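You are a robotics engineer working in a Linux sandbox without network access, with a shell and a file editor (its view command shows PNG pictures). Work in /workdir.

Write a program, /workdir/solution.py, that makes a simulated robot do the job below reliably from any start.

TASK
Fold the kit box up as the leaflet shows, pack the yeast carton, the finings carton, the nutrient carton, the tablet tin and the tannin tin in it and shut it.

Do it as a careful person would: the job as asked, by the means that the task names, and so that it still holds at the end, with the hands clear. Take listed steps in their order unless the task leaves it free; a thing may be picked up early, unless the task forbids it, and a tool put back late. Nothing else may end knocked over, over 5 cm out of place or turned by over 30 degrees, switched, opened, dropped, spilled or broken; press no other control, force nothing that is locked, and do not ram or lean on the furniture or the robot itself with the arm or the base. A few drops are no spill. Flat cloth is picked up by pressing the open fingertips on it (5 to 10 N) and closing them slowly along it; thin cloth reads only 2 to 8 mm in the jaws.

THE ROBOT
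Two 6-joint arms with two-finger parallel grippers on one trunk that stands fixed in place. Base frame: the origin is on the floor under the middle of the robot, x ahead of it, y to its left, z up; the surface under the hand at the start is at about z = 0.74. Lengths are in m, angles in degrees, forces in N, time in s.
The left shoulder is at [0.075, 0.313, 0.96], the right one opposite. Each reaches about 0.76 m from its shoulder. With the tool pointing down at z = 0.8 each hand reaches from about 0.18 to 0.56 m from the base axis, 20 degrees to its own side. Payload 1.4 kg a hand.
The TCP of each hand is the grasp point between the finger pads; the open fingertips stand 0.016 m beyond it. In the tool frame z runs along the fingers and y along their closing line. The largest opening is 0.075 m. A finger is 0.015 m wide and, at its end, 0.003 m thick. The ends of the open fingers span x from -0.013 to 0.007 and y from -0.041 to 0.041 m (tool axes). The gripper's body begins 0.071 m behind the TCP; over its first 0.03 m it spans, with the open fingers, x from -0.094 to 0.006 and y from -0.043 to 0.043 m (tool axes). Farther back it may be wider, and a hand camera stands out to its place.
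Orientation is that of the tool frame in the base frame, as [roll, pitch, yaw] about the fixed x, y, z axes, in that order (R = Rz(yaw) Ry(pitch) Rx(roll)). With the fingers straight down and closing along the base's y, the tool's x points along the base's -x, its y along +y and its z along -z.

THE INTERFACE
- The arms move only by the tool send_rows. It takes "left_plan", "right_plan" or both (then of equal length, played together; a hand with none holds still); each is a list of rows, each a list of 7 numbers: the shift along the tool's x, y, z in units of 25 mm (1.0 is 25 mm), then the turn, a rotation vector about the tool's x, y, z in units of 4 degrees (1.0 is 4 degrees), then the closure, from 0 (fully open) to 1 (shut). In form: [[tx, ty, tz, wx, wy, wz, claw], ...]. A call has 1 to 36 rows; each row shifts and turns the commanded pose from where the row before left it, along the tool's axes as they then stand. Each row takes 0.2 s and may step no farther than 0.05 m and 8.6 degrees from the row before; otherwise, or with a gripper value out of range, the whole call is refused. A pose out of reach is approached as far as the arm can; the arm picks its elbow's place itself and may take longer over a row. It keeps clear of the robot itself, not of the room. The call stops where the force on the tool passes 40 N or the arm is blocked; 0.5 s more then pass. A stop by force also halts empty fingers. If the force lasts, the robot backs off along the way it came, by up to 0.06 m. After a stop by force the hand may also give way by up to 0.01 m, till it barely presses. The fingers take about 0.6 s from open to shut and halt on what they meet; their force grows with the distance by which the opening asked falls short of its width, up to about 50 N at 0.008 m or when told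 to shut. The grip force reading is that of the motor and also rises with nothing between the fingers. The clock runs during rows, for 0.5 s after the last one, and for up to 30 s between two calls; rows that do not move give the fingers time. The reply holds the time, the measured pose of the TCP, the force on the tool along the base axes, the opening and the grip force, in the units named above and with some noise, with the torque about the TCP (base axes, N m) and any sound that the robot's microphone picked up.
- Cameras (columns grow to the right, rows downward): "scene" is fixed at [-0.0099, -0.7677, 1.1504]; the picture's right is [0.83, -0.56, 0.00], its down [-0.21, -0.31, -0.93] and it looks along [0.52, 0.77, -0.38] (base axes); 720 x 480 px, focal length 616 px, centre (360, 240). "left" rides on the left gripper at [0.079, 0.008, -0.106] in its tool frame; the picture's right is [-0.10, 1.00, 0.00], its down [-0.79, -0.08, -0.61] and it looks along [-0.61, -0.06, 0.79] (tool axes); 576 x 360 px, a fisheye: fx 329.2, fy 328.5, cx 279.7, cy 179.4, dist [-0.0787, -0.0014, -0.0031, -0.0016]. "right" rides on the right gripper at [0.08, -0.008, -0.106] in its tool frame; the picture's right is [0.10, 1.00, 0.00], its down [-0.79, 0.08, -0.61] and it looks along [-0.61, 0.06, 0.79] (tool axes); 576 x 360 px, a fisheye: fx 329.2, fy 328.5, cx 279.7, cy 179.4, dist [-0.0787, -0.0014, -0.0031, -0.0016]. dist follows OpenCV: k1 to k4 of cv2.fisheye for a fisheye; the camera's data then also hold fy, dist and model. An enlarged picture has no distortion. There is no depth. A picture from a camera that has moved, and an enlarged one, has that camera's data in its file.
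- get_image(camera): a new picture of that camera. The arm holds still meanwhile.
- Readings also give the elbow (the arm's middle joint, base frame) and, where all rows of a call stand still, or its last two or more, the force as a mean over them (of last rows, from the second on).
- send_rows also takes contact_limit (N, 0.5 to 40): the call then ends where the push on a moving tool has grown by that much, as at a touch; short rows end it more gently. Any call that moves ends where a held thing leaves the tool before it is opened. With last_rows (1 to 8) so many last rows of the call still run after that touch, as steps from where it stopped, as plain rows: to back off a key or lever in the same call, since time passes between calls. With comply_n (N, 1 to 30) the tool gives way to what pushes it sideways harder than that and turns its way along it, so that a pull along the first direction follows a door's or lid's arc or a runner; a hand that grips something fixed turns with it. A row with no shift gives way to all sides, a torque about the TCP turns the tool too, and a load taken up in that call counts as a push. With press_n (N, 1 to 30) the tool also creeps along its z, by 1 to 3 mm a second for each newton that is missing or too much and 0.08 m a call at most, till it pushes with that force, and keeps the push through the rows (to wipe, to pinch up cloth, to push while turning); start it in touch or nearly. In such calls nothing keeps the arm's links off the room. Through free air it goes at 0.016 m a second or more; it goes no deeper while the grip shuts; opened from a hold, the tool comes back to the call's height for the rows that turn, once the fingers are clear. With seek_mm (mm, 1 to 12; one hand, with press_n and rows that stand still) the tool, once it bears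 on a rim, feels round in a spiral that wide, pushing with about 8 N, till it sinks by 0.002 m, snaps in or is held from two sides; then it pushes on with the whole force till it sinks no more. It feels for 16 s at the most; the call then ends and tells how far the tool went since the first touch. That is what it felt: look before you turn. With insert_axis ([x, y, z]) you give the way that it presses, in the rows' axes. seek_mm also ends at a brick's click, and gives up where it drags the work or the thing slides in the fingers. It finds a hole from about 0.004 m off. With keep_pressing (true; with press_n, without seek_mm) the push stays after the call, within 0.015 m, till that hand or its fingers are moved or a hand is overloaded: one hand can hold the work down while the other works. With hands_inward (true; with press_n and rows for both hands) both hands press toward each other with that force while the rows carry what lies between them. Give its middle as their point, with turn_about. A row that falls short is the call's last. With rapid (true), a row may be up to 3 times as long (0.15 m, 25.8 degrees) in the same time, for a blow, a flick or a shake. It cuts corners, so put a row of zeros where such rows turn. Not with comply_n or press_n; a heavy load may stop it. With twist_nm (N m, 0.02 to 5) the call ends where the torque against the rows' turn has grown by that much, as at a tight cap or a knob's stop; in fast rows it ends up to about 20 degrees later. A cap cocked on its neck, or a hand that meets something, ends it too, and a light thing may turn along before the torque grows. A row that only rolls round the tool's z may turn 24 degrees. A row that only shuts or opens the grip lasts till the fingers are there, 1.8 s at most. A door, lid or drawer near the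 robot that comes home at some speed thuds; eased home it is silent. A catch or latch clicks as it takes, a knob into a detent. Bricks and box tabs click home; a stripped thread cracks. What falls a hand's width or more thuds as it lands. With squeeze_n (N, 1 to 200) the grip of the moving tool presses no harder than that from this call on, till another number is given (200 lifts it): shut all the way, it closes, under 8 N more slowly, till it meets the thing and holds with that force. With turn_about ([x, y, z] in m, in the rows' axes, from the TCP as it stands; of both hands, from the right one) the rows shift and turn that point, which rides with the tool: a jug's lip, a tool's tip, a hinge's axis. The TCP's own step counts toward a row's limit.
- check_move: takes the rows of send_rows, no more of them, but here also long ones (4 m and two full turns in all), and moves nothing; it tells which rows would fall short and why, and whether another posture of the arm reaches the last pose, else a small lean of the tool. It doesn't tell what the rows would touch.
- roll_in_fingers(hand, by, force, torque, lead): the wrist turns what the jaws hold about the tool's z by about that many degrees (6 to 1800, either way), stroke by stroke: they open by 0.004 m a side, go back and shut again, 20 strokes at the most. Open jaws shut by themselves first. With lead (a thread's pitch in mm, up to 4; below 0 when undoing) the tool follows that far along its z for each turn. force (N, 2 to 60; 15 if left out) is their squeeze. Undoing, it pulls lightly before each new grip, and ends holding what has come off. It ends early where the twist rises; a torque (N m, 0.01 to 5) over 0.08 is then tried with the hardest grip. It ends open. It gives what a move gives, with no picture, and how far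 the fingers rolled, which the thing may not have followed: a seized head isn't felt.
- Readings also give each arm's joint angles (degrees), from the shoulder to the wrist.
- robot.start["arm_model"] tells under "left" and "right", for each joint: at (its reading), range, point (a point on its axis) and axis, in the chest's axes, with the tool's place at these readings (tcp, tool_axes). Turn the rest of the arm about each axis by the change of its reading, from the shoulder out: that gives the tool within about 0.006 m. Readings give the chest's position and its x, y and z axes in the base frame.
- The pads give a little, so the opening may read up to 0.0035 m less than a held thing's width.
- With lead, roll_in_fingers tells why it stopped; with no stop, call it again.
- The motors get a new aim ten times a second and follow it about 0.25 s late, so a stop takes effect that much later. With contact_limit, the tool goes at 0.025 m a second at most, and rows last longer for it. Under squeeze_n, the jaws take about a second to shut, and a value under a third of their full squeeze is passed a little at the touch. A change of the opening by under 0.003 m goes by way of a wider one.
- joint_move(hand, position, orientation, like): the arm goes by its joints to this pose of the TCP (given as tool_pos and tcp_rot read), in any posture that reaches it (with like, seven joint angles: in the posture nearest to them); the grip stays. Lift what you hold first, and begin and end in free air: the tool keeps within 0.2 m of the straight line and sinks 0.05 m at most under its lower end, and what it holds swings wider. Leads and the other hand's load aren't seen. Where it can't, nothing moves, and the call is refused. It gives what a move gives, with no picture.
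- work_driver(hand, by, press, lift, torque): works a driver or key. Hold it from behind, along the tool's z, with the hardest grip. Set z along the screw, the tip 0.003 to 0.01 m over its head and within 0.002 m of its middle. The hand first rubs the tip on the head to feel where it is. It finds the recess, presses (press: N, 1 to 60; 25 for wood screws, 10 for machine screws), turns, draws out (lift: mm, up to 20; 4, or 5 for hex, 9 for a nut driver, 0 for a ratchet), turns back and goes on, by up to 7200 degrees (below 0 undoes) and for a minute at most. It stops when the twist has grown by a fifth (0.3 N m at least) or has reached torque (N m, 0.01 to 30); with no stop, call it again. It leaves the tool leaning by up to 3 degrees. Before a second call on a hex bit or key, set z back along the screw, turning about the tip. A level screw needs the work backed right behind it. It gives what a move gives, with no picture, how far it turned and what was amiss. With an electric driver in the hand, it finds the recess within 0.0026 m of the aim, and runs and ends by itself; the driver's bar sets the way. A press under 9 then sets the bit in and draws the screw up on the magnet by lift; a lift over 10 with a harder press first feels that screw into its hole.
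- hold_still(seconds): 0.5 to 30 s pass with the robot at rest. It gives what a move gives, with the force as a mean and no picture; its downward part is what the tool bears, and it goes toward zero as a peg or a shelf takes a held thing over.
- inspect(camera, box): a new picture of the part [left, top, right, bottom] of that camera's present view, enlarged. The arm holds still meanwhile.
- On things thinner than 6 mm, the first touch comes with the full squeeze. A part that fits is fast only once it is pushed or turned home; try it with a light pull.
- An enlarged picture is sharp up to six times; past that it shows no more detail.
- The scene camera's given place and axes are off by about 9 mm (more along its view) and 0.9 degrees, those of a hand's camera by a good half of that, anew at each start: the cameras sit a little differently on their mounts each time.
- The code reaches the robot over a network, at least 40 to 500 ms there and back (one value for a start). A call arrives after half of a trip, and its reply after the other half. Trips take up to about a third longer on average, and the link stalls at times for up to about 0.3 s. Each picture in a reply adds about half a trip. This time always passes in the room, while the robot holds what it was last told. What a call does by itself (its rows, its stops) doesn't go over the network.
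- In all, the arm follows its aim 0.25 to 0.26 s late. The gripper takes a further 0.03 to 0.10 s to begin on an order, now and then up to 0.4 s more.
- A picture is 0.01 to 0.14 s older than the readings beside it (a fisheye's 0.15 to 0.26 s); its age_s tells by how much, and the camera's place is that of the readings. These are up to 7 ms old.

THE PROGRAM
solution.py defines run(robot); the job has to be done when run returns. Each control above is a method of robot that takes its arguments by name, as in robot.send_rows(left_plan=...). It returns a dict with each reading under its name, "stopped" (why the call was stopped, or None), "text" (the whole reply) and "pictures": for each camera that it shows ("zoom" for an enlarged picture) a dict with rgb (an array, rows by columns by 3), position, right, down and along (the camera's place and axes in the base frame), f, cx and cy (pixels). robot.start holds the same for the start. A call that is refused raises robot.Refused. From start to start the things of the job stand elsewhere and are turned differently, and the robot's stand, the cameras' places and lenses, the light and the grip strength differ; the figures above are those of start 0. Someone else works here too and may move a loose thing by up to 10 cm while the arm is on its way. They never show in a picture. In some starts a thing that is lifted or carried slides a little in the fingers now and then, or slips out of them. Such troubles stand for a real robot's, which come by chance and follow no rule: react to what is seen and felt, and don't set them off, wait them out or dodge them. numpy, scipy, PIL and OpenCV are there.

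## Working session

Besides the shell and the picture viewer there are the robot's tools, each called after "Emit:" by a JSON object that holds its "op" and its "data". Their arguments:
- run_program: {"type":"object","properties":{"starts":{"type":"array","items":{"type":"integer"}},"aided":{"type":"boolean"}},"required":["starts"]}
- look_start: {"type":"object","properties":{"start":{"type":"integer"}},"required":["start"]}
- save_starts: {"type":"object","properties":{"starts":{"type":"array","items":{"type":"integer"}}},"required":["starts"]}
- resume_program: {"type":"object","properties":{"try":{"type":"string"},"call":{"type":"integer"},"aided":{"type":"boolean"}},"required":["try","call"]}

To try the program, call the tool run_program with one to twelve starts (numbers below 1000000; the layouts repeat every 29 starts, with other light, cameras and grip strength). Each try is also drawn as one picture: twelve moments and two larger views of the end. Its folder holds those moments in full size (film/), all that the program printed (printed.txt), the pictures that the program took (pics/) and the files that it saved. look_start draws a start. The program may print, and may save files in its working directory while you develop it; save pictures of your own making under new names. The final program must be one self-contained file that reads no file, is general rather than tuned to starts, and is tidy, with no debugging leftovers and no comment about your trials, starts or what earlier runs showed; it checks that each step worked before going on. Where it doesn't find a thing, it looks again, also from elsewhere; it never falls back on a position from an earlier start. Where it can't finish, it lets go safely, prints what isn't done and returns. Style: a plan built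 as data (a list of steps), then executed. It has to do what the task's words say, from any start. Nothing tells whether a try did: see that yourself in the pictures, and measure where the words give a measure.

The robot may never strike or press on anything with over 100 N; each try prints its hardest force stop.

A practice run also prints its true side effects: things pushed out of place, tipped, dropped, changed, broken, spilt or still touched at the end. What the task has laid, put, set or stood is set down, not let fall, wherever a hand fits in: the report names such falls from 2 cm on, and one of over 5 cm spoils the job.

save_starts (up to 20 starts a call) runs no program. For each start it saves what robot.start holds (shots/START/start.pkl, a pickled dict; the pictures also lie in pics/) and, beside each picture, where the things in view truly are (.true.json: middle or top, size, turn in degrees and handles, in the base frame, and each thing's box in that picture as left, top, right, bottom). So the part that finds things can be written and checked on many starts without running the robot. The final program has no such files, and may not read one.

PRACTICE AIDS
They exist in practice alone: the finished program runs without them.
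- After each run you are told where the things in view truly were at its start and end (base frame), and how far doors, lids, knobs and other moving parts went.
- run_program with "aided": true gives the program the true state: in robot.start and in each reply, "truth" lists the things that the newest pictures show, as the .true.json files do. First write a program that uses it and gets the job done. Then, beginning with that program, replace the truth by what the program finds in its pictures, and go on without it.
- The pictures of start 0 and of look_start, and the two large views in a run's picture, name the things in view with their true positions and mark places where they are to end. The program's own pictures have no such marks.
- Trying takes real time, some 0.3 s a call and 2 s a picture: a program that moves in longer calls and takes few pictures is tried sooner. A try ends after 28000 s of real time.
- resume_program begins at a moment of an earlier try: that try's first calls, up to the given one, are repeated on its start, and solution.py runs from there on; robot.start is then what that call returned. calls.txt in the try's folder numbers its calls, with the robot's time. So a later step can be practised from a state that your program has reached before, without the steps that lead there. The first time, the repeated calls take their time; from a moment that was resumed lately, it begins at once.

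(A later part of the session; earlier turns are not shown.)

```bash
cd /workdir/dev; cat fold0.py dbg.py exp17.py exp19.py
```

```text
# ---------------------------------------------------------------- folding with one hand
class Crease:
    """A crease in cross-section: the inner fingertip pins the parent panel, the outer one works the flap.

    pin is that fingertip's distance from the crease, tilt the hand's lean toward the parent.
    """

    def __init__(self, box, name, length, along, camera_side, pin):
        self.frame, self.length, self.pin = box.frame(), length, pin
        self.out = np.array([*PANELS[name][2], 0.0])
        self.across = np.abs(self.out[[1, 0, 2]])
        self.point = np.array([*PANELS[name][1], 0.0]) * np.abs(self.out) + along * self.across
        self.camera_side = camera_side * self.across

    def way(self, tilt, opening, press=0.0, share=1.0, lift=0.0, pull=0.0):
        t = np.radians(tilt)
        closing, pointing = np.cos(t) * self.out + np.sin(t) * UP, np.sin(t) * self.out - np.cos(t) * UP
        tool = hand(self.point - self.pin * self.out + (CARD + lift) * UP + (opening / 2 + 0.003) * closing,
                    pointing, self.camera_side)
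        bearing = -np.sign(tool[:3, 1] @ closing) * (opening / 2 + 0.002) * (2 * share - 1)
        return Way(self.frame @ tool, opening, self.frame[:3, :3] @ (-press * UP - pull * self.out), [0, bearing, TIP])

    def span(self, tilt, fold):
        """The opening at which the outer finger holds the flap at this fold."""
        t, f = np.radians([tilt, fold])
        if fold <= tilt + 90:
            return (self.pin * np.cos(t) + self.length * np.cos(f - t) - 0.003
                    + CARD / 2 * (abs(np.sin(f - t)) - np.sin(t)))
        return (self.pin * np.sin(f) + CARD / 2 * (1 + np.cos(f))) / np.sin(f - t) - 0.003

    def carried(self, tilt, rest):
        """The fold at this tilt, if the flap's edge stays where it met the pad of the upright hand."""
        sine = np.sin(np.radians(rest)) + self.pin / self.length * np.sin(np.radians(tilt))
        return tilt + np.degrees(np.arcsin(min(1.0, sine)))

    def measure(self, arm):
        tool = inv(self.frame) @ arm.tool()
        closing = tool[:3, 1] * np.sign(tool[:3, 1] @ self.out)
        corner = apply(tool, [0, 0, TIP]) - (arm.opening / 2 + 0.003) * closing
        return (self.point - corner) @ self.out, corner[2] - CARD, np.degrees(np.arcsin(closing[2]))


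def ease(arm, ways):
    """How far (radians) the joints keep from their ends along the ways; below 0 where they cannot be followed."""
    q, least = seed_for(arm, ways[0].tool), 1.0
    for way in ways:
        q, miss = arm.solve(way.tool, q)
        free = np.minimum(q - arm.errors[:6] - arm.chain.low, arm.chain.high + arm.errors[:6] - q).min()
        room = stand_clearance(arm, hand_points(way.tool, way.opening)) - 0.02
        least = min(least, free - 0.03 - 20 * miss, 10 * room)
    return least


def stepped(ways):
    """The same ways, with no change of the opening by less than 3.5 mm."""
    last = ways[-1].opening
    for way in ways[::-1]:
        last = way.opening = way.opening if abs(way.opening - last) >= 0.0035 else last
    return ways


class Job:
    def __init__(self, robot, mover, box):
        self.robot, self.mover, self.box = robot, mover, box
        self.left, self.right = mover.arms['left'], mover.arms['right']

    def locate(self):
        self.robot.sync()

    def tip_height(self, arm):
        return hand_points(arm.tool(), arm.opening)[:, 2].min() - self.box.table

    def travel(self, arm, way, clear=0.075):
        """Up, over and down to a way in free air."""
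        mover, here = self.mover, self.mover.here(arm)
        def raised(w):
            low = hand_points(w.tool, w.opening)[:, 2].min() - self.box.table
            return Way(pose(position=max(0.0, clear - low) * UP) @ w.tool, w.opening)
        if gap(here.tool, raised(here).tool)[0] > 0.002:
            mover.line(arm, raised(here), free=True)
        q, _ = arm.solve(raised(way).tool, seed_for(arm, way.tool))
        mover.swing(arm, q, way.opening)
        if gap(way.tool, raised(way).tool)[0] > 0.002:
            mover.line(arm, way, 0.012, free=True)

    def set_down(self, arm, crease, tilt, opening, press, share):
        """Bring the fingertips down on the card without dragging it."""
        mover = self.mover
        self.travel(arm, crease.way(tilt, opening, lift=0.015))
        mover.line(arm, crease.way(tilt, opening, lift=0.007), 0.004, free=True)
        mover.trim(arm)
        mover.follow(arm, [crease.way(tilt, opening, lift=0.003), crease.way(tilt, opening, lift=0.001)]
                     + [crease.way(tilt, opening, force, share) for force in (3, 3, press / 2, press)])

    def creases(self, arm, name, length, alongs, pin, tilts):
        """The easiest way to take this crease, and the greatest of the tilts that the arm can give it."""
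        for tilt in tilts:
            options = [Crease(self.box, name, length, along, side, pin) for along in alongs for side in (1, -1)]
            eases = [ease(arm, [c.way(t, 0.05, lift=h) for t, h in ((0, 0.06), (0, 0), (tilt / 2, 0), (tilt, 0))]) for c in options]
            if max(eases) > 0.03:
                break
        return options[int(np.argmax(eases))], tilt

    def slide_blank(self, arm, shift, press=9):
        at = lambda lift, share, force=0.0: Way(hand(apply(self.box.frame(), [0, 0, CARD + lift]) + share * np.array([*shift, 0.0]), -UP, [-1, 0, 0]), 0.03, [0, 0, -force])
        self.travel(arm, at(0.012, 0))
        self.mover.follow(arm, [at(0.006, 0), at(0.002, 0), at(0, 0, 3), at(0, 0, press)] + between(at(0, 0, press), at(0, 1, press), 0.008), rest=2)
        self.robot.rep('slid')
        self.mover.follow(arm, [at(0, 1, 2), at(0.01, 1), at(0.03, 1), at(0.06, 1)])

    def pinch_up(self, arm, name, length, alongs=(0.0,), squeeze=9, press=12, pull=5, strokes=4):
        """Raise a flap stroke by stroke: squeeze its edge against the fingertip in its crease and lean the hand."""
        mover, log = self.mover, self.robot
        crease, lean = self.creases(arm, name, length, alongs, 0.007, (56, 50, 45, 40, 35, 30))
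        opening = length + 0.014
        self.set_down(arm, crease, -3, opening, press, 0.7)
        out = [self.st(arm, crease, name)]
        rest = self.box.angles[name]
        for stroke in range(strokes):
            flat = rest < 8
            ask = length - 0.014 if flat else 0.0
            def squeezing(tilt, force, share, span):
                way = crease.way(tilt, span, force, share, pull=pull if flat else 2)
                way.opening = ask
                return way
            crease.pin = 0.003
            for _ in range(2):
                if not mover.follow(arm, [squeezing(-3 if flat else 0, press if flat else 8, 0.8, crease.span(0, rest) - 0.001)], rest=6, squeeze_n=squeeze): break
            out.append('|' + self.st(arm, crease, name))
            span = arm.opening
            if span < 0.012: tilt = 0; break
            tilt = lean
            mover.follow(arm, [squeezing(t, (press if flat else 8) - t / 15, min(1, 0.85 + t / 20), span) for t in np.linspace(1, lean, 12)])
            out.append(self.st(arm, crease, name))
            if arm.opening < ask + 0.003 or arm.opening < 0.012: break
            mover.follow(arm, between(crease.way(lean, arm.opening, 6), crease.way(lean, opening - 0.004, 6), 0.01)
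                         + [crease.way(t, opening - 0.004, 6) for t in np.linspace(lean, 0, 9)], squeeze_n=squeeze)
            tilt = 0; rest = log.ang(name); out.append(f'rest{rest:.0f}')
            crease.frame = log.sync()
            if rest > 42: break
        mover.follow(arm, [crease.way(t, opening, 4) for t in (tilt, tilt, *np.linspace(tilt, 0, 8 if tilt else 1))], squeeze_n=8)
        mover.line(arm, crease.way(0, opening, lift=0.07), 0.015, free=True)
        print('pinch', name, lean, squeeze, press, pull, ', '.join(out), '->', log.ang(name), log.true()['box'])

    def sweep_over(self, arm, name, length, goal, alongs=(0.0,), rest=None, verbose=False):
        """Fold a raised flap over to the goal angle."""
        mover, log = self.mover, self.robot
        rest = self.box.angles[name] if rest is None else rest
        pin = min(length + 0.007, FULL_OPENING - 0.005 - length * np.cos(np.radians(min(rest, 90))))
        crease, lean = self.creases(arm, name, length, alongs, pin, (48, 44, 40, 35, 30) if pin < length else (30, 25))
        self.set_down(arm, crease, 1, FULL_OPENING, 12, 1)
        out = [self.st(arm, crease, name)]
        crease.pin = crease.measure(arm)[0]
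        tilts = np.linspace(0, lean, 10)
        folds = [min(t + 88, crease.carried(t, rest) + 6 + max(0, crease.carried(t, rest) - t - 45)) for t in tilts]
        ways = [crease.way(t, min(FULL_OPENING, crease.span(t, f)), 12) for t, f in zip(tilts, folds)]
        mover.follow(arm, stepped(ways), squeeze_n=10); out.append(self.st(arm, crease, name))
        last = max(0.0, crease.span(lean, goal))
        ways = stepped([crease.way(lean, o, 12) for o in np.linspace(ways[-1].opening, last, 8)])
        for part in ([ways] if not verbose else [[w] for w in ways]):
            for _ in range(3):
                if not mover.follow(arm, part, rest=3, squeeze_n=20): break
            out.append(self.st(arm, crease, name))
        if verbose: log.zoom(apply(crease.frame, crease.point + 0.02 * UP), 0.06)
        mover.follow(arm, between(crease.way(lean, arm.opening, 8), crease.way(lean, 0.06, 8), 0.008)
                     + between(crease.way(lean, 0.06, 8), crease.way(0, FULL_OPENING, 4)))
        mover.line(arm, crease.way(0, FULL_OPENING, lift=0.07), 0.015, free=True)
        print('sweep', name, 'pin', round(pin * 1000), lean, out, '->', log.ang(name))

    def st(self, arm, crease, name):
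        log = self.robot; keep = crease.frame; crease.frame = log.sync(); m = crease.measure(arm); crease.frame = keep
        return f"a{log.ang(name):.1f} g{log.last["right_finger_force"]:.0f} o{arm.opening*1000:.1f} pin{m[0]*1000:.0f}/{m[1]*1000:.0f} t{m[2]:.0f} F{arm.force[2]:.0f}"

    def fold_up(self, arm, name, length, rest, goal, alongs=(0.0,), verbose=False):
        for _ in range(6):
            self.locate()
            now = self.box.angles[name]
            if now >= rest:
                return True
            if now < 14:
                self.pinch_up(arm, name, length, alongs)
            else:
                self.sweep_over(arm, name, length, goal, alongs, verbose=verbose)
        return False

    def park(self, arm):
        """Draw the arm up and aside."""
        here = self.mover.here(arm)
        self.mover.line(arm, Way(pose(position=max(0.0, 0.12 - self.tip_height(arm)) * UP) @ here.tool, here.opening), free=True)
        sign = 1 if arm.side == 'left' else -1
        tool = hand([0.27, sign * 0.46, self.box.table + 0.2], -UP, [-1, 0, 0])
        self.mover.swing(arm, arm.solve(tool, seed_for(arm, tool))[0], arm.asked)

    def hold_down(self, arm, point, away, force=14):
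        """Press the shut fingertips on a point of the flat card (box frame), the hand leaning away."""
        frame, options = self.box.frame(), []
        for lean in (35, 45):
            for side in (1, -1):
                pointing = frame[:3, :3] @ (-np.sin(np.radians(lean)) * np.array([*away, 0.0]) - np.cos(np.radians(lean)) * UP)
                options.append(hand(apply(frame, [*point, CARD + 0.002]), pointing, side * np.cross(pointing, UP)))
        tool = max(options, key=lambda t: min(0.15, ease(arm, [Way(t, 0.0), Way(pose(position=0.07 * UP) @ t, 0.0)])))
        at = lambda lift, press=0.0: Way(pose(position=lift * UP) @ tool, 0.0, [0, 0, -press])
        self.travel(arm, at(0.012))
        self.mover.follow(arm, [at(0.006), at(0.002), at(0, 3), at(0, 3), at(0, force / 2), at(0, force)], rest=2)
        print('hold', arm.side, arm.force, apply(inv(frame) @ arm.tool(), [0, 0, TIP]) * 1000)

    def let_up(self, arm):
        here = self.mover.here(arm)
        self.mover.follow(arm, [Way(pose(position=lift * UP) @ here.tool, here.opening) for lift in (0.002, 0.01, 0.03, 0.05)])

    def turn_ear(self, arm, name, goal=140):
        """Grip a standing ear from above and roll it in about its crease."""
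        mover, box, log = self.mover, self.box, self.robot
        side = PANELS[name][0]
        outward, onward = np.array([*PANELS[side][2], 0.0]), np.array([*PANELS[name][2], 0.0])
        stand = min(box.angles[side] + 3, 85)
        def grip(camera, fold, opening, lift=0.0):
            tip = outward * (SIDE_X + 0.022 + lift) + onward * (EAR_Y + (0.038 if camera > 0 else 0.03)) + CARD / 2 * UP
            return Way(box.panel(name, **{side: stand, name: fold}) @ hand(tip, -outward, camera * onward), opening)
        start = box.angles[name]
        camera = max((1, -1), key=lambda c: ease(arm, [grip(c, f, 0.03) for f in np.linspace(start, goal, 4)]))
        self.travel(arm, grip(camera, start, 0.032, 0.04))
        mover.line(arm, grip(camera, start, 0.032), 0.01, free=True)
        mover.trim(arm)
        mover.follow(arm, [grip(camera, start, 0.0)], rest=6, squeeze_n=20)
        st = lambda: f"a{log.ang(name):.0f} side{log.ang(side):.0f} g{log.last['right_finger_force']:.0f} o{arm.opening*1000:.1f} F{arm.force}"
        out = [st()]
        for part in np.array_split(np.arange(start + 6, goal + 1, 6.0), 3):
            mover.follow(arm, [grip(camera, f, 0.0) for f in part]); out.append(st())
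        mover.follow(arm, [grip(camera, goal, 0.0)], rest=8); out.append(st())
        mover.follow(arm, [grip(camera, f, 0.0) for f in np.linspace(goal, 84, 9)] + [grip(camera, 84, 0.025)] * 3)
        mover.line(arm, grip(camera, 84, 0.025, 0.055), 0.015, free=True)
        print('ear', name, camera, out, '->', log.ang(name), log.ang(side))


import numpy as np, pickle, time, base64, zlib
np.set_printoptions(precision=1,suppress=True,linewidth=200)
SHORT={'left side':'side-','right side':'side+','left front ear':'front ear-','right front ear':'front ear+','left back ear':'back ear-','right back ear':'back ear+','front wall':'front','wall top':'top','inner wall':'inner','back wall':'back','lid':'lid','lid flap':'flap','left lid wing':'wing-','right lid wing':'wing+'}
class Log:
    def __init__(self, robot):
        self.r=robot; self.start=robot.start; self.Refused=robot.Refused; self.items=[]; self.note={}; self.extra={}; self.mover=None; self.box=None
        self.items.append(('start',{},self.strip(robot.start),{})); self.truth=robot.start.get('truth',[]); self.n=0; self.last=robot.start
    def strip(self,r):
        o={k:v for k,v in r.items() if k!='pictures'}
        o['pictures']={c:{k:v for k,v in p.items() if k!='rgb'} for c,p in r.get('pictures',{}).items()}
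        return o
    def __getattr__(self,n):
        f=getattr(self.r,n)
        def g(**kw):
            r=f(**kw); self.n+=1
            note=dict(self.note)
            if self.mover: note['arms']={s:dict(aim=a.aim.copy(),goal=a.goal.copy(),lean=a.lean.copy(),errors=a.errors.copy(),state=a.state(),camera=a.camera(),tool=a.tool(),opening=a.opening) for s,a in self.mover.arms.items()}
            if self.box: note['box']=(self.box.place.copy(),self.box.table,dict(self.box.angles))
            self.items.append((n,kw,self.strip(r),note))
            if 'truth' in r: self.truth=r['truth']
            if n=='send_rows': self.last=r
            if r.get('stopped'): print('  STOP',self.n,r['stopped'].split(';')[0].replace('(the readings are from after the stop)','').replace('stopped in ',''))
            return r
        return g
    def true(self):
        o={}
        for t in self.truth:
            if t['name']=='kit box': o['box']=(*[round(c*1000) for c in t['centre']],t['yaw'],t['tilt'])
            elif t['name'][8:] in SHORT and abs(t['now'])>0.25: o[SHORT[t['name'][8:]]]=round(t['now'],1)
        return o
    def save(self):
        pickle.dump(self.items,open('log.pkl','wb'))
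    def checkpoint(self,name,**extra):
        d=dict(arms={s:{k:v for k,v in a.__dict__.items() if k!='chain'} for s,a in self.mover.arms.items()},box=dict(self.box.__dict__),n=self.n,extra={**getattr(self,'extra',{}),**extra},start={k:v for k,v in self.items[0][2].items()})
        pickle.dump(d,open(f'ck_{name}.pkl','wb')); print('CHECKPOINT',name,'call',self.n)
    def restore(self):
        d=pickle.loads(zlib.decompress(base64.b64decode(STATE))); self.items[0]=('start',{},d['start'],{})
        self.start=d['start']; mv=Mover(self); self.mover=mv; self.n=d['n']
        for s,a in mv.arms.items(): a.__dict__.update(d['arms'][s])
        self.box=Box(0,0,0,0); self.box.__dict__.update(d['box']); self.extra=d['extra']
        return mv,self.box
    def zoom(self,centre,half=0.09):
        p=self.items[0][2]['pictures']['scene']; c=apply(inv(read_camera(p)),centre); u,v=project(p,c); h=p['f']*half/c[2]
        return self.inspect(camera='scene',box=[int(max(0,u-1.5*h)),int(max(0,v-h)),int(min(720,u+1.5*h)),int(min(480,v+h))])
    def usetruth(self):
        for t in self.truth:
            if t['name'][8:] in SHORT: self.box.angles[SHORT[t['name'][8:]]]=t['now']
    def rep(self,tag,side='right'):
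        a=self.mover.arms[side]; t=apply(inv(self.box.frame())@a.tool(),[0,0,TIP]); g=apply(inv(self.box.frame())@self.mover.here(a).tool,[0,0,TIP])
        print(self.n,tag,'tip',t*1000,'miss',(t-g)*1000,'F',a.force@self.box.frame()[:3,:3],'o',round(a.opening*1000,1),self.last.get(side+'_finger_force'),str(self.true()).replace("'",''),[l for l in self.last.get('text','').split('\n') if 'sound' in l or 'hear' in l or 'click' in l] or '')
    def ang(self,name):
        return [t['now'] for t in self.truth if SHORT.get(t['name'][8:])==name][0]
    def truebox(self):
        t=[t for t in self.truth if t['name']=='kit box'][0]; return np.array([*t['centre'][:2],np.radians(t['yaw'])])
    def sync(self):
        """box pose and angles from the truth, in the calibrated frame"""
        t=self.truebox(); T=pose(rot([0,0,t[2]]),[t[0],t[1],self.box.table])
        if 'gauge' not in self.extra: self.extra['gauge']=self.box.frame()@inv(T)
        T=self.extra['gauge']@T; self.box.place=np.array([T[0,3],T[1,3],np.arctan2(T[1,0],T[0,0])]); self.usetruth()
        return self.box.frame()
def press_to(job, arm, way_at, want, rounds=2):
    """Raise or ease the push till the reading is the wanted one."""
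    ask = want
    for _ in range(rounds):
        if abs(arm.force[2] - want) < 1.5: break
        ask += np.clip(want - arm.force[2], -6, 6)
        job.mover.follow(arm, [way_at(ask)], rest=2)
    return ask

def pinch2(job, arm, name, L, al, mode, F=20, N=14, pin=0.013, pull=3, lean=45):
    mv, robot, box = job.mover, job.robot, job.box
    job.locate(); c, lean = job.creases(arm, name, L, (al,), pin, (lean, 40, 35, 30))
    O = min(0.075, L + pin + .005)
    job.set_down(arm, c, -3, O, F - 4, .7); out = [job.st(arm, c, name)]
    ask = press_to(job, arm, lambda f: c.way(-3, O, f - 4, .7), F - 4) + 4 if 0 else F
    ask = press_to(job, arm, lambda f: c.way(-3, O, f, .75), F, 3) if not mv.follow(arm, [c.way(-3, O, F - 2, .75)], rest=2) else F
    c.pin = c.measure(arm)[0]
    def W(t, span, opening, share, pl=pull):
        w = c.way(t, span, ask, share, pull=pl); w.opening = opening; return w
    if mode == 'pos':
        for _ in range(2):
            if not mv.follow(arm, [W(-3, c.span(0, 0), L - .014, .8, 0)], rest=6, squeeze_n=6): break
        out.append(job.st(arm, c, name)); o = arm.opening - (N - 4) / 4300
        c.pin = c.measure(arm)[0]
        mv.follow(arm, [W(-3, arm.opening, o, .9)], rest=5, squeeze_n=200)
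    else:
        o = L - .014
        for _ in range(2):
            if not mv.follow(arm, [W(-3, c.span(0, 0), o, .85)], rest=6, squeeze_n=N): break
    out.append(job.st(arm, c, name)); c.pin = c.measure(arm)[0]; span = arm.opening
    for ts in ((0, 4, 8, 12), (16, 20, 25), np.linspace(30, lean, 4)):
        mv.follow(arm, [W(t, span, o, min(1, .9 + t / 40)) for t in ts]); out.append(job.st(arm, c, name)); t = ts[-1]
        if robot.ang(name) < t / 2: break
    mv.follow(arm, [c.way(t, O, 6) for t in (t, t, *np.linspace(t, 0, 8))], squeeze_n=8); mv.line(arm, c.way(0, O, lift=.07), .015, free=True)
    print(name, mode, F, N, f'ask{ask:.0f}', ', '.join(out), '->', robot.ang(name), robot.true()['box'][:2])

def calibrate(robot):
    mv=Mover(robot); robot.mover=mv
    b=[t for t in robot.truth if t['name']=='kit box'][0]
    box=Box(*b['centre'][:2],np.radians(b['yaw']),0.74); robot.box=box; job=Job(robot,mv,box)
    sv=Survey(mv,box)
    for arm,other,n in ((job.right,job.left,13),(job.left,job.right,12)):
        job.park(other)
        for q in sv.poses(arm,n):
            mv.swing(arm,q,FULL_OPENING); sv.look(arm)
        k=len(sv.scatter(arm)); sv.review(arm)
        print('err',np.degrees(arm.errors[:6]),arm.errors[18:21]*1000,'views',k,'scatter',np.array(sv.scatter(arm))*1000)
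    print('box',box.place[:2]*1000,np.degrees(box.place[2]),box.table,b['centre'],b['yaw'])
    job.park(job.left); robot.sync()
    robot.checkpoint('cal')
    return job

def run(robot):
    robot=Log(robot); job=calibrate(robot)
    modes=('pos','sq') if robot.truebox()[0]<.37 else ('sq','pos')
    for k,(name,L,al) in enumerate((('side-',.0485,0),('side+',.0485,0),('wing-',.04,.222),('wing+',.04,.222),('flap',.04,0))):
        pinch2(job,job.right,name,L,al,modes[k%2])
    robot.save()
def pinch4(job, arm, name, L, al, F=21, N=20, lean=40, share0=.45, pull=4, pin=.010):
    mv, robot, box = job.mover, job.robot, job.box
    job.locate(); c, lean = job.creases(arm, name, L, (al,), pin, (lean, 35, 30))
    O = L + pin + .006
    job.set_down(arm, c, -2.8, O, 14, share0)
    d, z, t0 = c.measure(arm); o = L - .007
    def W(t, share, force=F, pl=pull):
        w = c.way(t0 + t, c.span(t, t), force, share, lift=z, pull=pl); w.opening = o; return w
    c.pin = d; mv.follow(arm, [c.way(t0, O, F, share0, lift=z)], rest=1); out = [job.st(arm, c, name)]
    c.pin = .003
    for _ in range(2):
        if not mv.follow(arm, [W(0, share0 + .1)], rest=6, squeeze_n=N): break
    out.append(job.st(arm, c, name)); c.pin = c.measure(arm)[0]; span = arm.opening
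    def W(t, share, force=F, pl=pull):
        w = c.way(t0 + t, span, force, share, lift=z, pull=pl); w.opening = o; return w
    parts = ([W(0, .8), W(2, 1), W(7, 1), W(12, 1)], [W(17, 1), W(22, 1, F - 1), W(27, 1, F - 3)], [W(t, 1, F - t / 5) for t in np.linspace(32, lean + 3, 3)])
    for part, t in zip(parts, (9, 24, lean)):
        mv.follow(arm, part); out.append(job.st(arm, c, name))
        if robot.ang(name) < t / 2 - 1: break
    mv.follow(arm, [c.way(t, L + .012, 8, lift=z) for t in (t, t, *np.linspace(t, 0, 8))]); mv.line(arm, c.way(0, L + .012, lift=.07), .015, free=True)
    print(name, F, N, pull, ', '.join(out), '->', robot.ang(name), robot.true()['box'][:2])

def run(robot):
    robot=Log(robot); mv,box=robot.restore(); job=Job(robot,mv,box)
    for k,(name,L,al) in enumerate((('side-',.0485,0),('side+',.0485,0),('wing-',.04,.222),('wing+',.04,.222),('flap',.04,0))):
        pinch4(job,job.right,name,L,al)
    robot.save()
```

```bash
cd /workdir/dev; cat vision.py survey.py
```

```text
# ---------------------------------------------------------------- pictures
def project(picture, points):
    """Pixels of points given in the camera's frame."""
    x, y, z = points[..., 0], points[..., 1], points[..., 2]
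    if picture.get('dist') is not None:
        radius = np.hypot(x, y) + 1e-12
        angle = np.arctan2(radius, z)
        k, square = picture['dist'], angle * angle
        scale = angle * (1 + square * (k[0] + square * (k[1] + square * (k[2] + square * k[3])))) / radius
        scale = np.where(angle > 1.2, 1e4, scale)
    else:
        scale = 1 / np.maximum(z, 1e-5)
    return np.stack([picture['cx'] + picture['f'] * x * scale,
                     picture['cy'] + picture.get('fy', picture['f']) * y * scale], -1)


def rays(picture, pixels):
    """Unit rays, in the camera's frame, through pixels."""
    pixels = np.asarray(pixels, float)
    x = (pixels[..., 0] - picture['cx']) / picture['f']
    y = (pixels[..., 1] - picture['cy']) / picture.get('fy', picture['f'])
    radius = np.hypot(x, y) + 1e-12
    if picture.get('dist') is not None:
        grid, k = np.linspace(0, 1.35, 400), picture['dist']
        angle = np.interp(radius, grid * np.polyval([k[3], k[2], k[1], k[0], 1], grid ** 2), grid)
    else:
        angle = np.arctan(radius)
    return np.stack([x / radius * np.sin(angle), y / radius * np.sin(angle), np.cos(angle)], -1)


def sample(image, pixels):
    flat = np.clip(pixels.reshape(-1, pixels.shape[-2], 2) - 0.5, -1e4, 1e4).astype(np.float32)
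    out = cv2.remap(image, flat[..., 0], flat[..., 1], cv2.INTER_LINEAR)
    return out.reshape(pixels.shape[:-1] + image.shape[2:])


def channels(picture):
    """Per pixel: log brightness, redness (card is redder than the table), and whether it may be card or table."""
    logs = np.log(cv2.GaussianBlur(picture['rgb'].astype(np.float32), (0, 0), 0.6) + 2)
    light, warmth = logs.mean(2), logs[..., 0] - logs[..., 2]
    redness = logs[..., 0] + 0.45 * logs[..., 2] - 1.45 * logs[..., 1]
    bright = light > np.percentile(light, 60)
    other = (light < np.percentile(light, 80) - 0.5) & (warmth < np.median(warmth[bright]) - 0.2)
    other |= light < np.percentile(light, 80) - 1.7
    other = cv2.morphologyEx(other.astype(np.uint8), cv2.MORPH_OPEN, np.ones((7, 7), np.uint8))
    other = cv2.dilate(other, np.ones((7, 7), np.uint8))
    return np.dstack([light, redness, 1 - other.astype(np.float32)])


def make_edges():
    """Short pieces of the cut edges and creases: panel, middle, direction, outward normal, length, is a crease."""
    pieces = []
    for name, (parent, _, _, outline) in PANELS.items():
        for a, b in zip(np.array(outline), np.array(outline[1:] + outline[:1])):
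            length = np.linalg.norm(b - a)
            if length < 0.018:
                continue
            along = (b - a) / length
            outward = np.array([-along[1], along[0]])
            count = max(1, round(length / 0.026))
            for k in range(count):
                middle = a + along * length * (k + 0.5) / count
                beyond = [other for other in PANELS if other != name and cv2.pointPolygonTest(
                    np.float32(PANELS[other][3]), tuple(middle + 0.0007 * outward), False) > 0]
                if not beyond or beyond[0] == parent:
                    pieces.append((name, [*middle, CARD / 2], [*along, 0], [*outward, 0], length / count, bool(beyond)))
    return [np.array(column) for column in zip(*pieces)]


EDGE_PANEL, EDGE_MIDDLE, EDGE_ALONG, EDGE_OUT, EDGE_LENGTH, EDGE_CREASE = make_edges()
STEP = 0.0005


def flat_profiles(picture, image, camera, reach):
    """How much each edge piece of the flat blank shows at offsets up to reach; camera in the box frame."""
    slit = ~EDGE_CREASE & (np.abs(np.abs(EDGE_MIDDLE[:, 0]) - 0.103) < 0.0025) & (np.abs(EDGE_MIDDLE[:, 1]) < 0.135)
    use = np.flatnonzero(~slit & ~np.isin(EDGE_PANEL, ('top', 'inner')) | ~EDGE_CREASE & (EDGE_PANEL == 'inner'))
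    middle, along, outward, folds = EDGE_MIDDLE[use].copy(), EDGE_ALONG[use], EDGE_OUT[use], EDGE_CREASE[use]
    toward = camera[:3, 3] - middle
    facing = ~folds & ((toward * outward).sum(1) / toward[:, 2] * CARD > 0.0008)
    middle[~facing, 2] = CARD
    offsets = np.arange(-reach - 0.004, reach + 0.0041, STEP)
    points = (middle[:, None, None] + offsets[None, None, :, None] * outward[:, None, None]
              + (np.linspace(-0.45, 0.45, 16)[None, :] * EDGE_LENGTH[use, None])[..., None, None] * along[:, None, None])
    values = sample(image, project(picture, apply(inv(camera), points)))
    light, redness = values[..., 0].mean(1), values[..., 1].mean(1)
    clear = minimum_filter1d(values[..., 2].min(1), 15, axis=1) > 0.99
    rim = -gaussian_filter1d(redness, 2.0, order=1) * 250
    fold = gaussian_filter1d(320 * light - 400 * redness, 2.5, order=2)
    cut = gaussian_filter1d(light, 2.0, order=2) * 67
    answer = np.where(folds[:, None], fold, np.where(facing[:, None], cut, rim)) * clear
    return middle, along, outward, offsets, answer


def peaks(offsets, answer, reach, least=0.3):
    """The best offset of each profile and its weight (0 where there is none)."""
    best = np.argmax(answer * (1 - 0.5 * (offsets / (reach + 0.001)) ** 2) * (np.abs(offsets) <= reach), 1)
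    best = np.clip(best, 1, len(offsets) - 2)
    before, top, after = (answer[np.arange(len(best)), best + k] for k in (-1, 0, 1))
    good = (top > least) & (top >= before) & (top >= after) & (before != 0) & (after != 0)
    bend = np.minimum(before - 2 * top + after, -1e-9)
    return offsets[best] + STEP * np.clip(0.5 * (before - after) / bend, -1, 1), np.minimum(top, 1.0) * good


def edge_misses(seen, camera):
    """Distance (m) of each ray from the edge that it was matched with."""
    middle, along, ray, _ = seen
    across = np.cross(along, ray @ camera[:3, :3].T)
    return ((middle - camera[:3, 3]) * across).sum(1) / np.linalg.norm(across, axis=1)


def nudged(frame, change):
    return pose(rot(change[3:]) @ frame[:3, :3], frame[:3, 3] + change[:3])


def match_flat(picture, camera, reach):
    """Fit the camera (box frame) to the flat blank.  Returns it and the edge pieces that agree."""
    image = channels(picture)
    middle, _, outward, offsets, answer = flat_profiles(picture, image, camera, reach + 0.012)
    shown = np.flatnonzero(answer.any(1))
    if len(shown) < 12:
        return camera, None
    answer = gaussian_filter1d(np.clip(answer, 0, 1), 3)
    centre = middle[shown].mean(0)
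    lever = middle - centre
    grid = np.arange(-reach, reach + 1e-6, 0.002)
    shifts = np.stack(np.meshgrid(grid, grid), -1).reshape(-1, 2)
    best = (-1.0, None, None)
    for yaw, scale in itertools.product(np.linspace(-3, 3, 9) * reach, np.array([-1.2, 0, 1.2]) * reach):
        moved = (yaw * np.cross(lever, outward)[:, 2] + scale * (lever * outward).sum(1))[shown, None]
        index = np.clip(np.round((moved + outward[shown, :2] @ shifts.T - offsets[0]) / STEP), 0, len(offsets) - 1)
        score = answer[shown[:, None], index.astype(int)].sum(0)
        if score.max() > best[0]:
            best = (score.max(), shifts[score.argmax()], yaw)
    camera = inv(pose(position=[*best[1], 0]) @ about(centre, UP, np.degrees(best[2]))) @ camera
    for span in (0.010, 0.007, 0.005, 0.003, 0.003):
        middle, along, outward, offsets, answer = flat_profiles(picture, image, camera, span)
        offset, weight = peaks(offsets, answer, span)
        ray = apply(inv(camera), middle + offset[:, None] * outward)
        seen = [part[weight > 0] for part in (middle, along, ray, weight)]
        if len(seen[0]) < 12:
            return camera, None
        fit = least_squares(lambda x: np.r_[seen[3] * edge_misses(seen, nudged(camera, x)) * 1000, x[:3] / 0.03, x[3:] / 0.1],
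                            np.zeros(6), loss='cauchy', f_scale=span * 200, x_scale=[1, 1, 1, 4, 4, 4])
        camera = nudged(camera, fit.x)
    agree = np.abs(edge_misses(seen, camera)) < 0.0015
    return camera, [part[agree] for part in seen]


def table_grid(step):
    return np.stack(np.meshgrid(np.arange(0.0, 0.9, step), np.arange(-0.8, 0.7, step), indexing='ij'), -1)


def blank_candidates(views, table, count=4):
    """Likely places (x, y, yaw) of the flat blank; views are (picture, camera pose)."""
    step = 0.006
    grid = table_grid(step)
    points = np.dstack([grid, np.full(grid.shape[:2], table + CARD)])
    total = np.zeros(grid.shape[:2], np.float32)
    for picture, camera in views:
        values = sample(cv2.GaussianBlur(channels(picture), (0, 0), 1.2), project(picture, apply(inv(camera), points)))
        clear = (values[..., 2] > 0.99).astype(np.float32)
        if clear.sum() < 500:
            continue
        redness = values[..., 1] - np.median(values[..., 1][clear > 0])
        clear *= np.abs(redness) < 0.09
        around = cv2.GaussianBlur(redness * clear, (0, 0), 9) / (cv2.GaussianBlur(clear, (0, 0), 9) + 1e-6)
        total += np.clip(redness - around, -0.02, 0.02) * clear
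    found = []
    for yaw in np.radians(np.arange(0, 360, 4)):
        shape = np.zeros((141, 141), np.uint8)
        for _, _, _, outline in PANELS.values():
            corners = np.array(outline) @ rot([0, 0, yaw])[:2, :2].T / step + 70
            cv2.fillPoly(shape, [np.int32(np.round(corners[:, ::-1] * 8))], 1, shift=3)
        shape = shape.astype(np.float32)
        score = cv2.filter2D(total, -1, cv2.GaussianBlur(shape, (0, 0), 1) - cv2.GaussianBlur(shape, (0, 0), 7),
                             borderType=cv2.BORDER_CONSTANT)
        at = np.unravel_index(score.argmax(), score.shape)
        found.append((score.max(), np.array([*grid[at], yaw])))
    chosen = []
    for _, place in sorted(found, key=lambda f: -f[0]):
        if all(np.cos(place[2] - other[2]) < 0.96 or np.linalg.norm(place[:2] - other[:2]) > 0.05 for other in chosen):
            chosen.append(place)
    return chosen[:count]


def fingertip_rays(picture, mount, opening):
    """Rays to the two fingertips' corners in an enlarged hand picture, or None if they do not stand out."""
    grey = cv2.GaussianBlur(picture['rgb'].astype(np.float32).mean(2), (0, 0), 0.8)
    found = []
    for expected in project(picture, apply(inv(mount), fingertip_corners(opening))):
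        span = int(picture['f'] * 0.13)
        left, top = max(0, int(expected[0]) - span), max(0, int(expected[1]) - span)
        window = grey[top:top + 2 * span, left:left + 2 * span]
        dark, light = np.percentile(window, 4), np.median(window[:span // 2])
        if light < 1.6 * dark + 8:
            return None
        _, labels, stats, _ = cv2.connectedComponentsWithStats(cv2.morphologyEx(
            (window < 0.55 * dark + 0.45 * light).astype(np.uint8), cv2.MORPH_OPEN, np.ones((3, 3), np.uint8)))
        rows, columns = np.nonzero(labels == 1 + np.argmax(stats[1:, 4]))
        end = rows <= rows.min() + picture['f'] * 0.011
        if rows.min() < 2 or np.ptp(columns[end]) > picture['f'] * 0.04:
            return None
        found.append([left + columns[end].mean() + 0.5, top + rows.min()])
    return rays(picture, found)


def fingertip_corners(opening):
    return np.array([[0.006, s * (opening / 2 + 0.002), 0.0155] for s in (-1, 1)])


# ---------------------------------------------------------------- room to move, and calibration
# Points that bound the hand (tool frame); the fingers' y grows with half the opening.
FINGER_POINTS = np.array([[0.007, 0.003, 0.016], [-0.007, 0.003, 0.016], [0.007, 0.012, -0.015], [-0.028, 0.012, -0.015],
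                          [0.007, 0.023, -0.055], [-0.05, 0.02, -0.04], [-0.094, 0.02, -0.05], [-0.094, 0.02, -0.062]])
BODY_POINTS = np.array([[0.006, 0.043, -0.071], [0.006, -0.043, -0.071], [-0.094, 0.043, -0.071], [-0.094, -0.043, -0.071],
                        [-0.094, 0, -0.11], [0.098, 0.02, -0.106], [0.098, -0.02, -0.106], [0.08, 0, -0.087],
                        [0.08, 0, -0.125], [0.04, 0, -0.108], [-0.01, 0, -0.18], [-0.078, 0, -0.18],
                        [-0.044, 0.034, -0.18], [-0.044, -0.034, -0.18]])
SIGHT = unit([-0.45, 0, 0.89])       # a free line of sight of the hand's camera, over the fingertips
STAND = np.array([[-0.3, -0.455, 0.825], [0.155, 0.455, 0.882]])      # the robot's own shoulder board
ERROR_SPREAD = np.r_[[0.04] * 6, np.radians([1e-3, 0.1, 0.08, 0.3, 0.3, 0.01]), np.radians([0.15] + [0.08] * 5),
                     [0.005] * 3, [0.006] * 3]
ERROR_PRIOR = np.r_[[0.0] * 6, np.radians([0, 0.05, 0.03, 0.3, 0.2, 0]), np.radians([-0.2] + [-0.08] * 5), [0.0] * 6]


def hand_points(tool, opening):
    fingers = FINGER_POINTS + [0, opening / 2, 0]
    return apply(tool, np.vstack([fingers, fingers * [1, -1, 1], BODY_POINTS]))


def stand_clearance(arm, points):
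    """Distance of the hand from the robot's shoulder board and from its own arm's foot."""
    board = np.linalg.norm(np.maximum(0, np.maximum(STAND[0] - points, points - STAND[1])), axis=1)
    foot = np.linalg.norm(points[:, :2] - arm.chain.points[0, :2], axis=1) - 0.06
    return min(board.min(), np.where(points[:, 2] > STAND[1, 2], foot, 1.0).min())


def beyond_box(box, points):
    """How far points reach past the flat blank's far side, toward the leaflet that leans back there."""
    local = apply(inv(box.frame()), points)
    far = np.sign(np.cos(box.place[2]))
    return (far * local[:, 0] - SIDE_END - 0.35 * local[:, 2]).max()


class Survey:
    """Finds the arms' errors and the blank's place together, from many pictures of the flat blank."""

    def __init__(self, mover, box):
        self.mover, self.box = mover, box
        self.views, self.tips, self.pictures = [], {}, {}
        self.table = box.table

    def poses(self, arm, count):
        """Reachable, safe and widely different joint poses from which the hand's camera sees the blank."""
        random = np.random.default_rng(0)
        base, found = arm.chain.points[0], []
        for _ in range(900):
            target = apply(self.box.frame(), [random.uniform(-0.06, 0.06), random.uniform(-0.12, 0.22), 0])
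            outward = unit(np.r_[target[:2] - base[:2], 0])
            tool = hand(np.zeros(3), np.r_[random.uniform(-0.55, 0.55, 2), -1], turn(UP, random.uniform(-105, 105)) @ -outward)
            sight = tool[:3, :3] @ SIGHT
            tool[:3, 3] = target - sight * random.uniform(0.22, 0.36) - tool[:3, :3] @ arm.seat[:3, 3]
            if sight[2] > -0.62:
                continue
            points = hand_points(tool, FULL_OPENING)
            if points[:, 2].min() < self.table + 0.075 or beyond_box(self.box, points) > 0 \
                    or stand_clearance(arm, points) < 0.05:
                continue
            q, miss = arm.solve(tool, seed_for(arm, tool), 0.12)
            if miss < 1e-3:
                found.append(q)
            if len(found) >= 70:
                break
        chosen = [arm.joints()]
        while found and len(chosen) <= count:
            apart = [min(np.linalg.norm((q - c) * [1.5, 1, 1, 1, 1.5, 0.6]) for c in chosen) for q in found]
            chosen.append(found.pop(int(np.argmax(apart))))
        order = [chosen.pop(0)]
        while chosen:
            order.append(chosen.pop(int(np.argmin([np.abs(q - order[-1]).max() for q in chosen]))))
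        return order[1:]

    def match(self, arm, state, picture, reach):
        _, seen = match_flat(picture, inv(self.box.frame()) @ arm.camera(state), reach)
        if seen is not None and seen[3].sum() > 16:
            self.views.append((arm, state, seen))

    def settle(self, arm):
        """Fit, and leave out the views that do not agree with the rest."""
        while True:
            self.adjust(arm)
            own, scatter = [view for view in self.views if view[0] is arm], self.scatter(arm)
            if len(own) < 3 or max(scatter) < 0.002:
                return len(own)
            self.views = [view for view in self.views if view is not own[int(np.argmax(scatter))]]

    def review(self, arm):
        """Match all of an arm's pictures again, now that its errors are known."""
        self.views = [view for view in self.views if view[0] is not arm]
        for state, picture in self.pictures[arm]:
            self.match(arm, state, picture, 0.012)
        return self.settle(arm)

    def look(self, arm):
        picture = self.mover.robot.get_image(camera=arm.side)['pictures'][arm.side]
        self.pictures.setdefault(arm, []).append((arm.state(), picture))
        self.match(arm, arm.state(), picture, 0.036 if sum(view[0] is arm for view in self.views) < 4 else 0.016)
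        if len(self.tips.get(arm, [])) < 2:
            zoom = self.mover.robot.inspect(camera=arm.side, box=[140, 40, 420, 260])['pictures']['zoom']
            tips = fingertip_rays(zoom, arm.mount(), arm.opening)
            if tips is not None:
                self.tips.setdefault(arm, []).append((tips, arm.opening))
        self.settle(arm)

    def adjust(self, *arms):
        """Least squares over these arms' errors, and over the blank's place if the right arm is among them."""
        free_box = any(arm.side == 'right' for arm in arms)
        views = [view for view in self.views if view[0] in arms]
        spread = np.r_[np.tile(ERROR_SPREAD, len(arms)), [0.05, 0.05, 0.2, 0.002] if free_box else []]
        prior = np.r_[np.tile(ERROR_PRIOR, len(arms)), [*self.box.place, self.table] if free_box else []]
        now = np.r_[np.concatenate([arm.errors for arm in arms]), [*self.box.place, self.box.table] if free_box else []]

        def misses(x):
            errors = {arm: x[24 * k:24 * k + 24] for k, arm in enumerate(arms)}
            to_box = inv(pose(rot([0, 0, x[-2]]), [x[-4], x[-3], x[-1]]) if free_box else self.box.frame())
            parts = [seen[3] * edge_misses(seen, to_box @ arm.camera(state, errors[arm])) * 1000
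                     for arm, state, seen in views]
            parts = [part / (1 + (part / 2.0) ** 2) ** 0.25 * 0.5 for part in parts]
            for arm in arms:
                for tips, opening in self.tips.get(arm, []):
                    corners = apply(inv(arm.mount(errors[arm])), fingertip_corners(opening))
                    parts.append(np.cross(tips, corners).ravel() / 0.0004)
            return np.concatenate(parts + [(x - prior) / spread])

        x = least_squares(misses, now, x_scale=spread, max_nfev=8).x
        for k, arm in enumerate(arms):
            arm.errors = x[24 * k:24 * k + 24]
        if free_box:
            self.box.place, self.box.table = x[-4:-1], x[-1]

    def scatter(self, arm):
        """Root mean square miss (m) of each of the arm's views."""
        return [np.sqrt(np.mean(edge_misses(seen, inv(self.box.frame()) @ arm.camera(state)) ** 2))
                for owner, state, seen in self.views if owner is arm]


def seed_for(arm, tool):
    """Joint angles near the plain elbow-up posture for a tool pose."""
    chain = arm.chain
    offset = tool[:3, 3] - chain.points[0]
    q = np.array([np.arctan2(offset[1], offset[0]) * chain.axes[0, 2], 0.7, 1.4, 0.8, np.pi / 2, 0.0])
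    reached = chain.frames(q)
    q[5] = np.clip(rotvec(tool[:3, :3] @ reached[0][:3, :3].T) @ reached[2][5], -2, 2)
    return q
```

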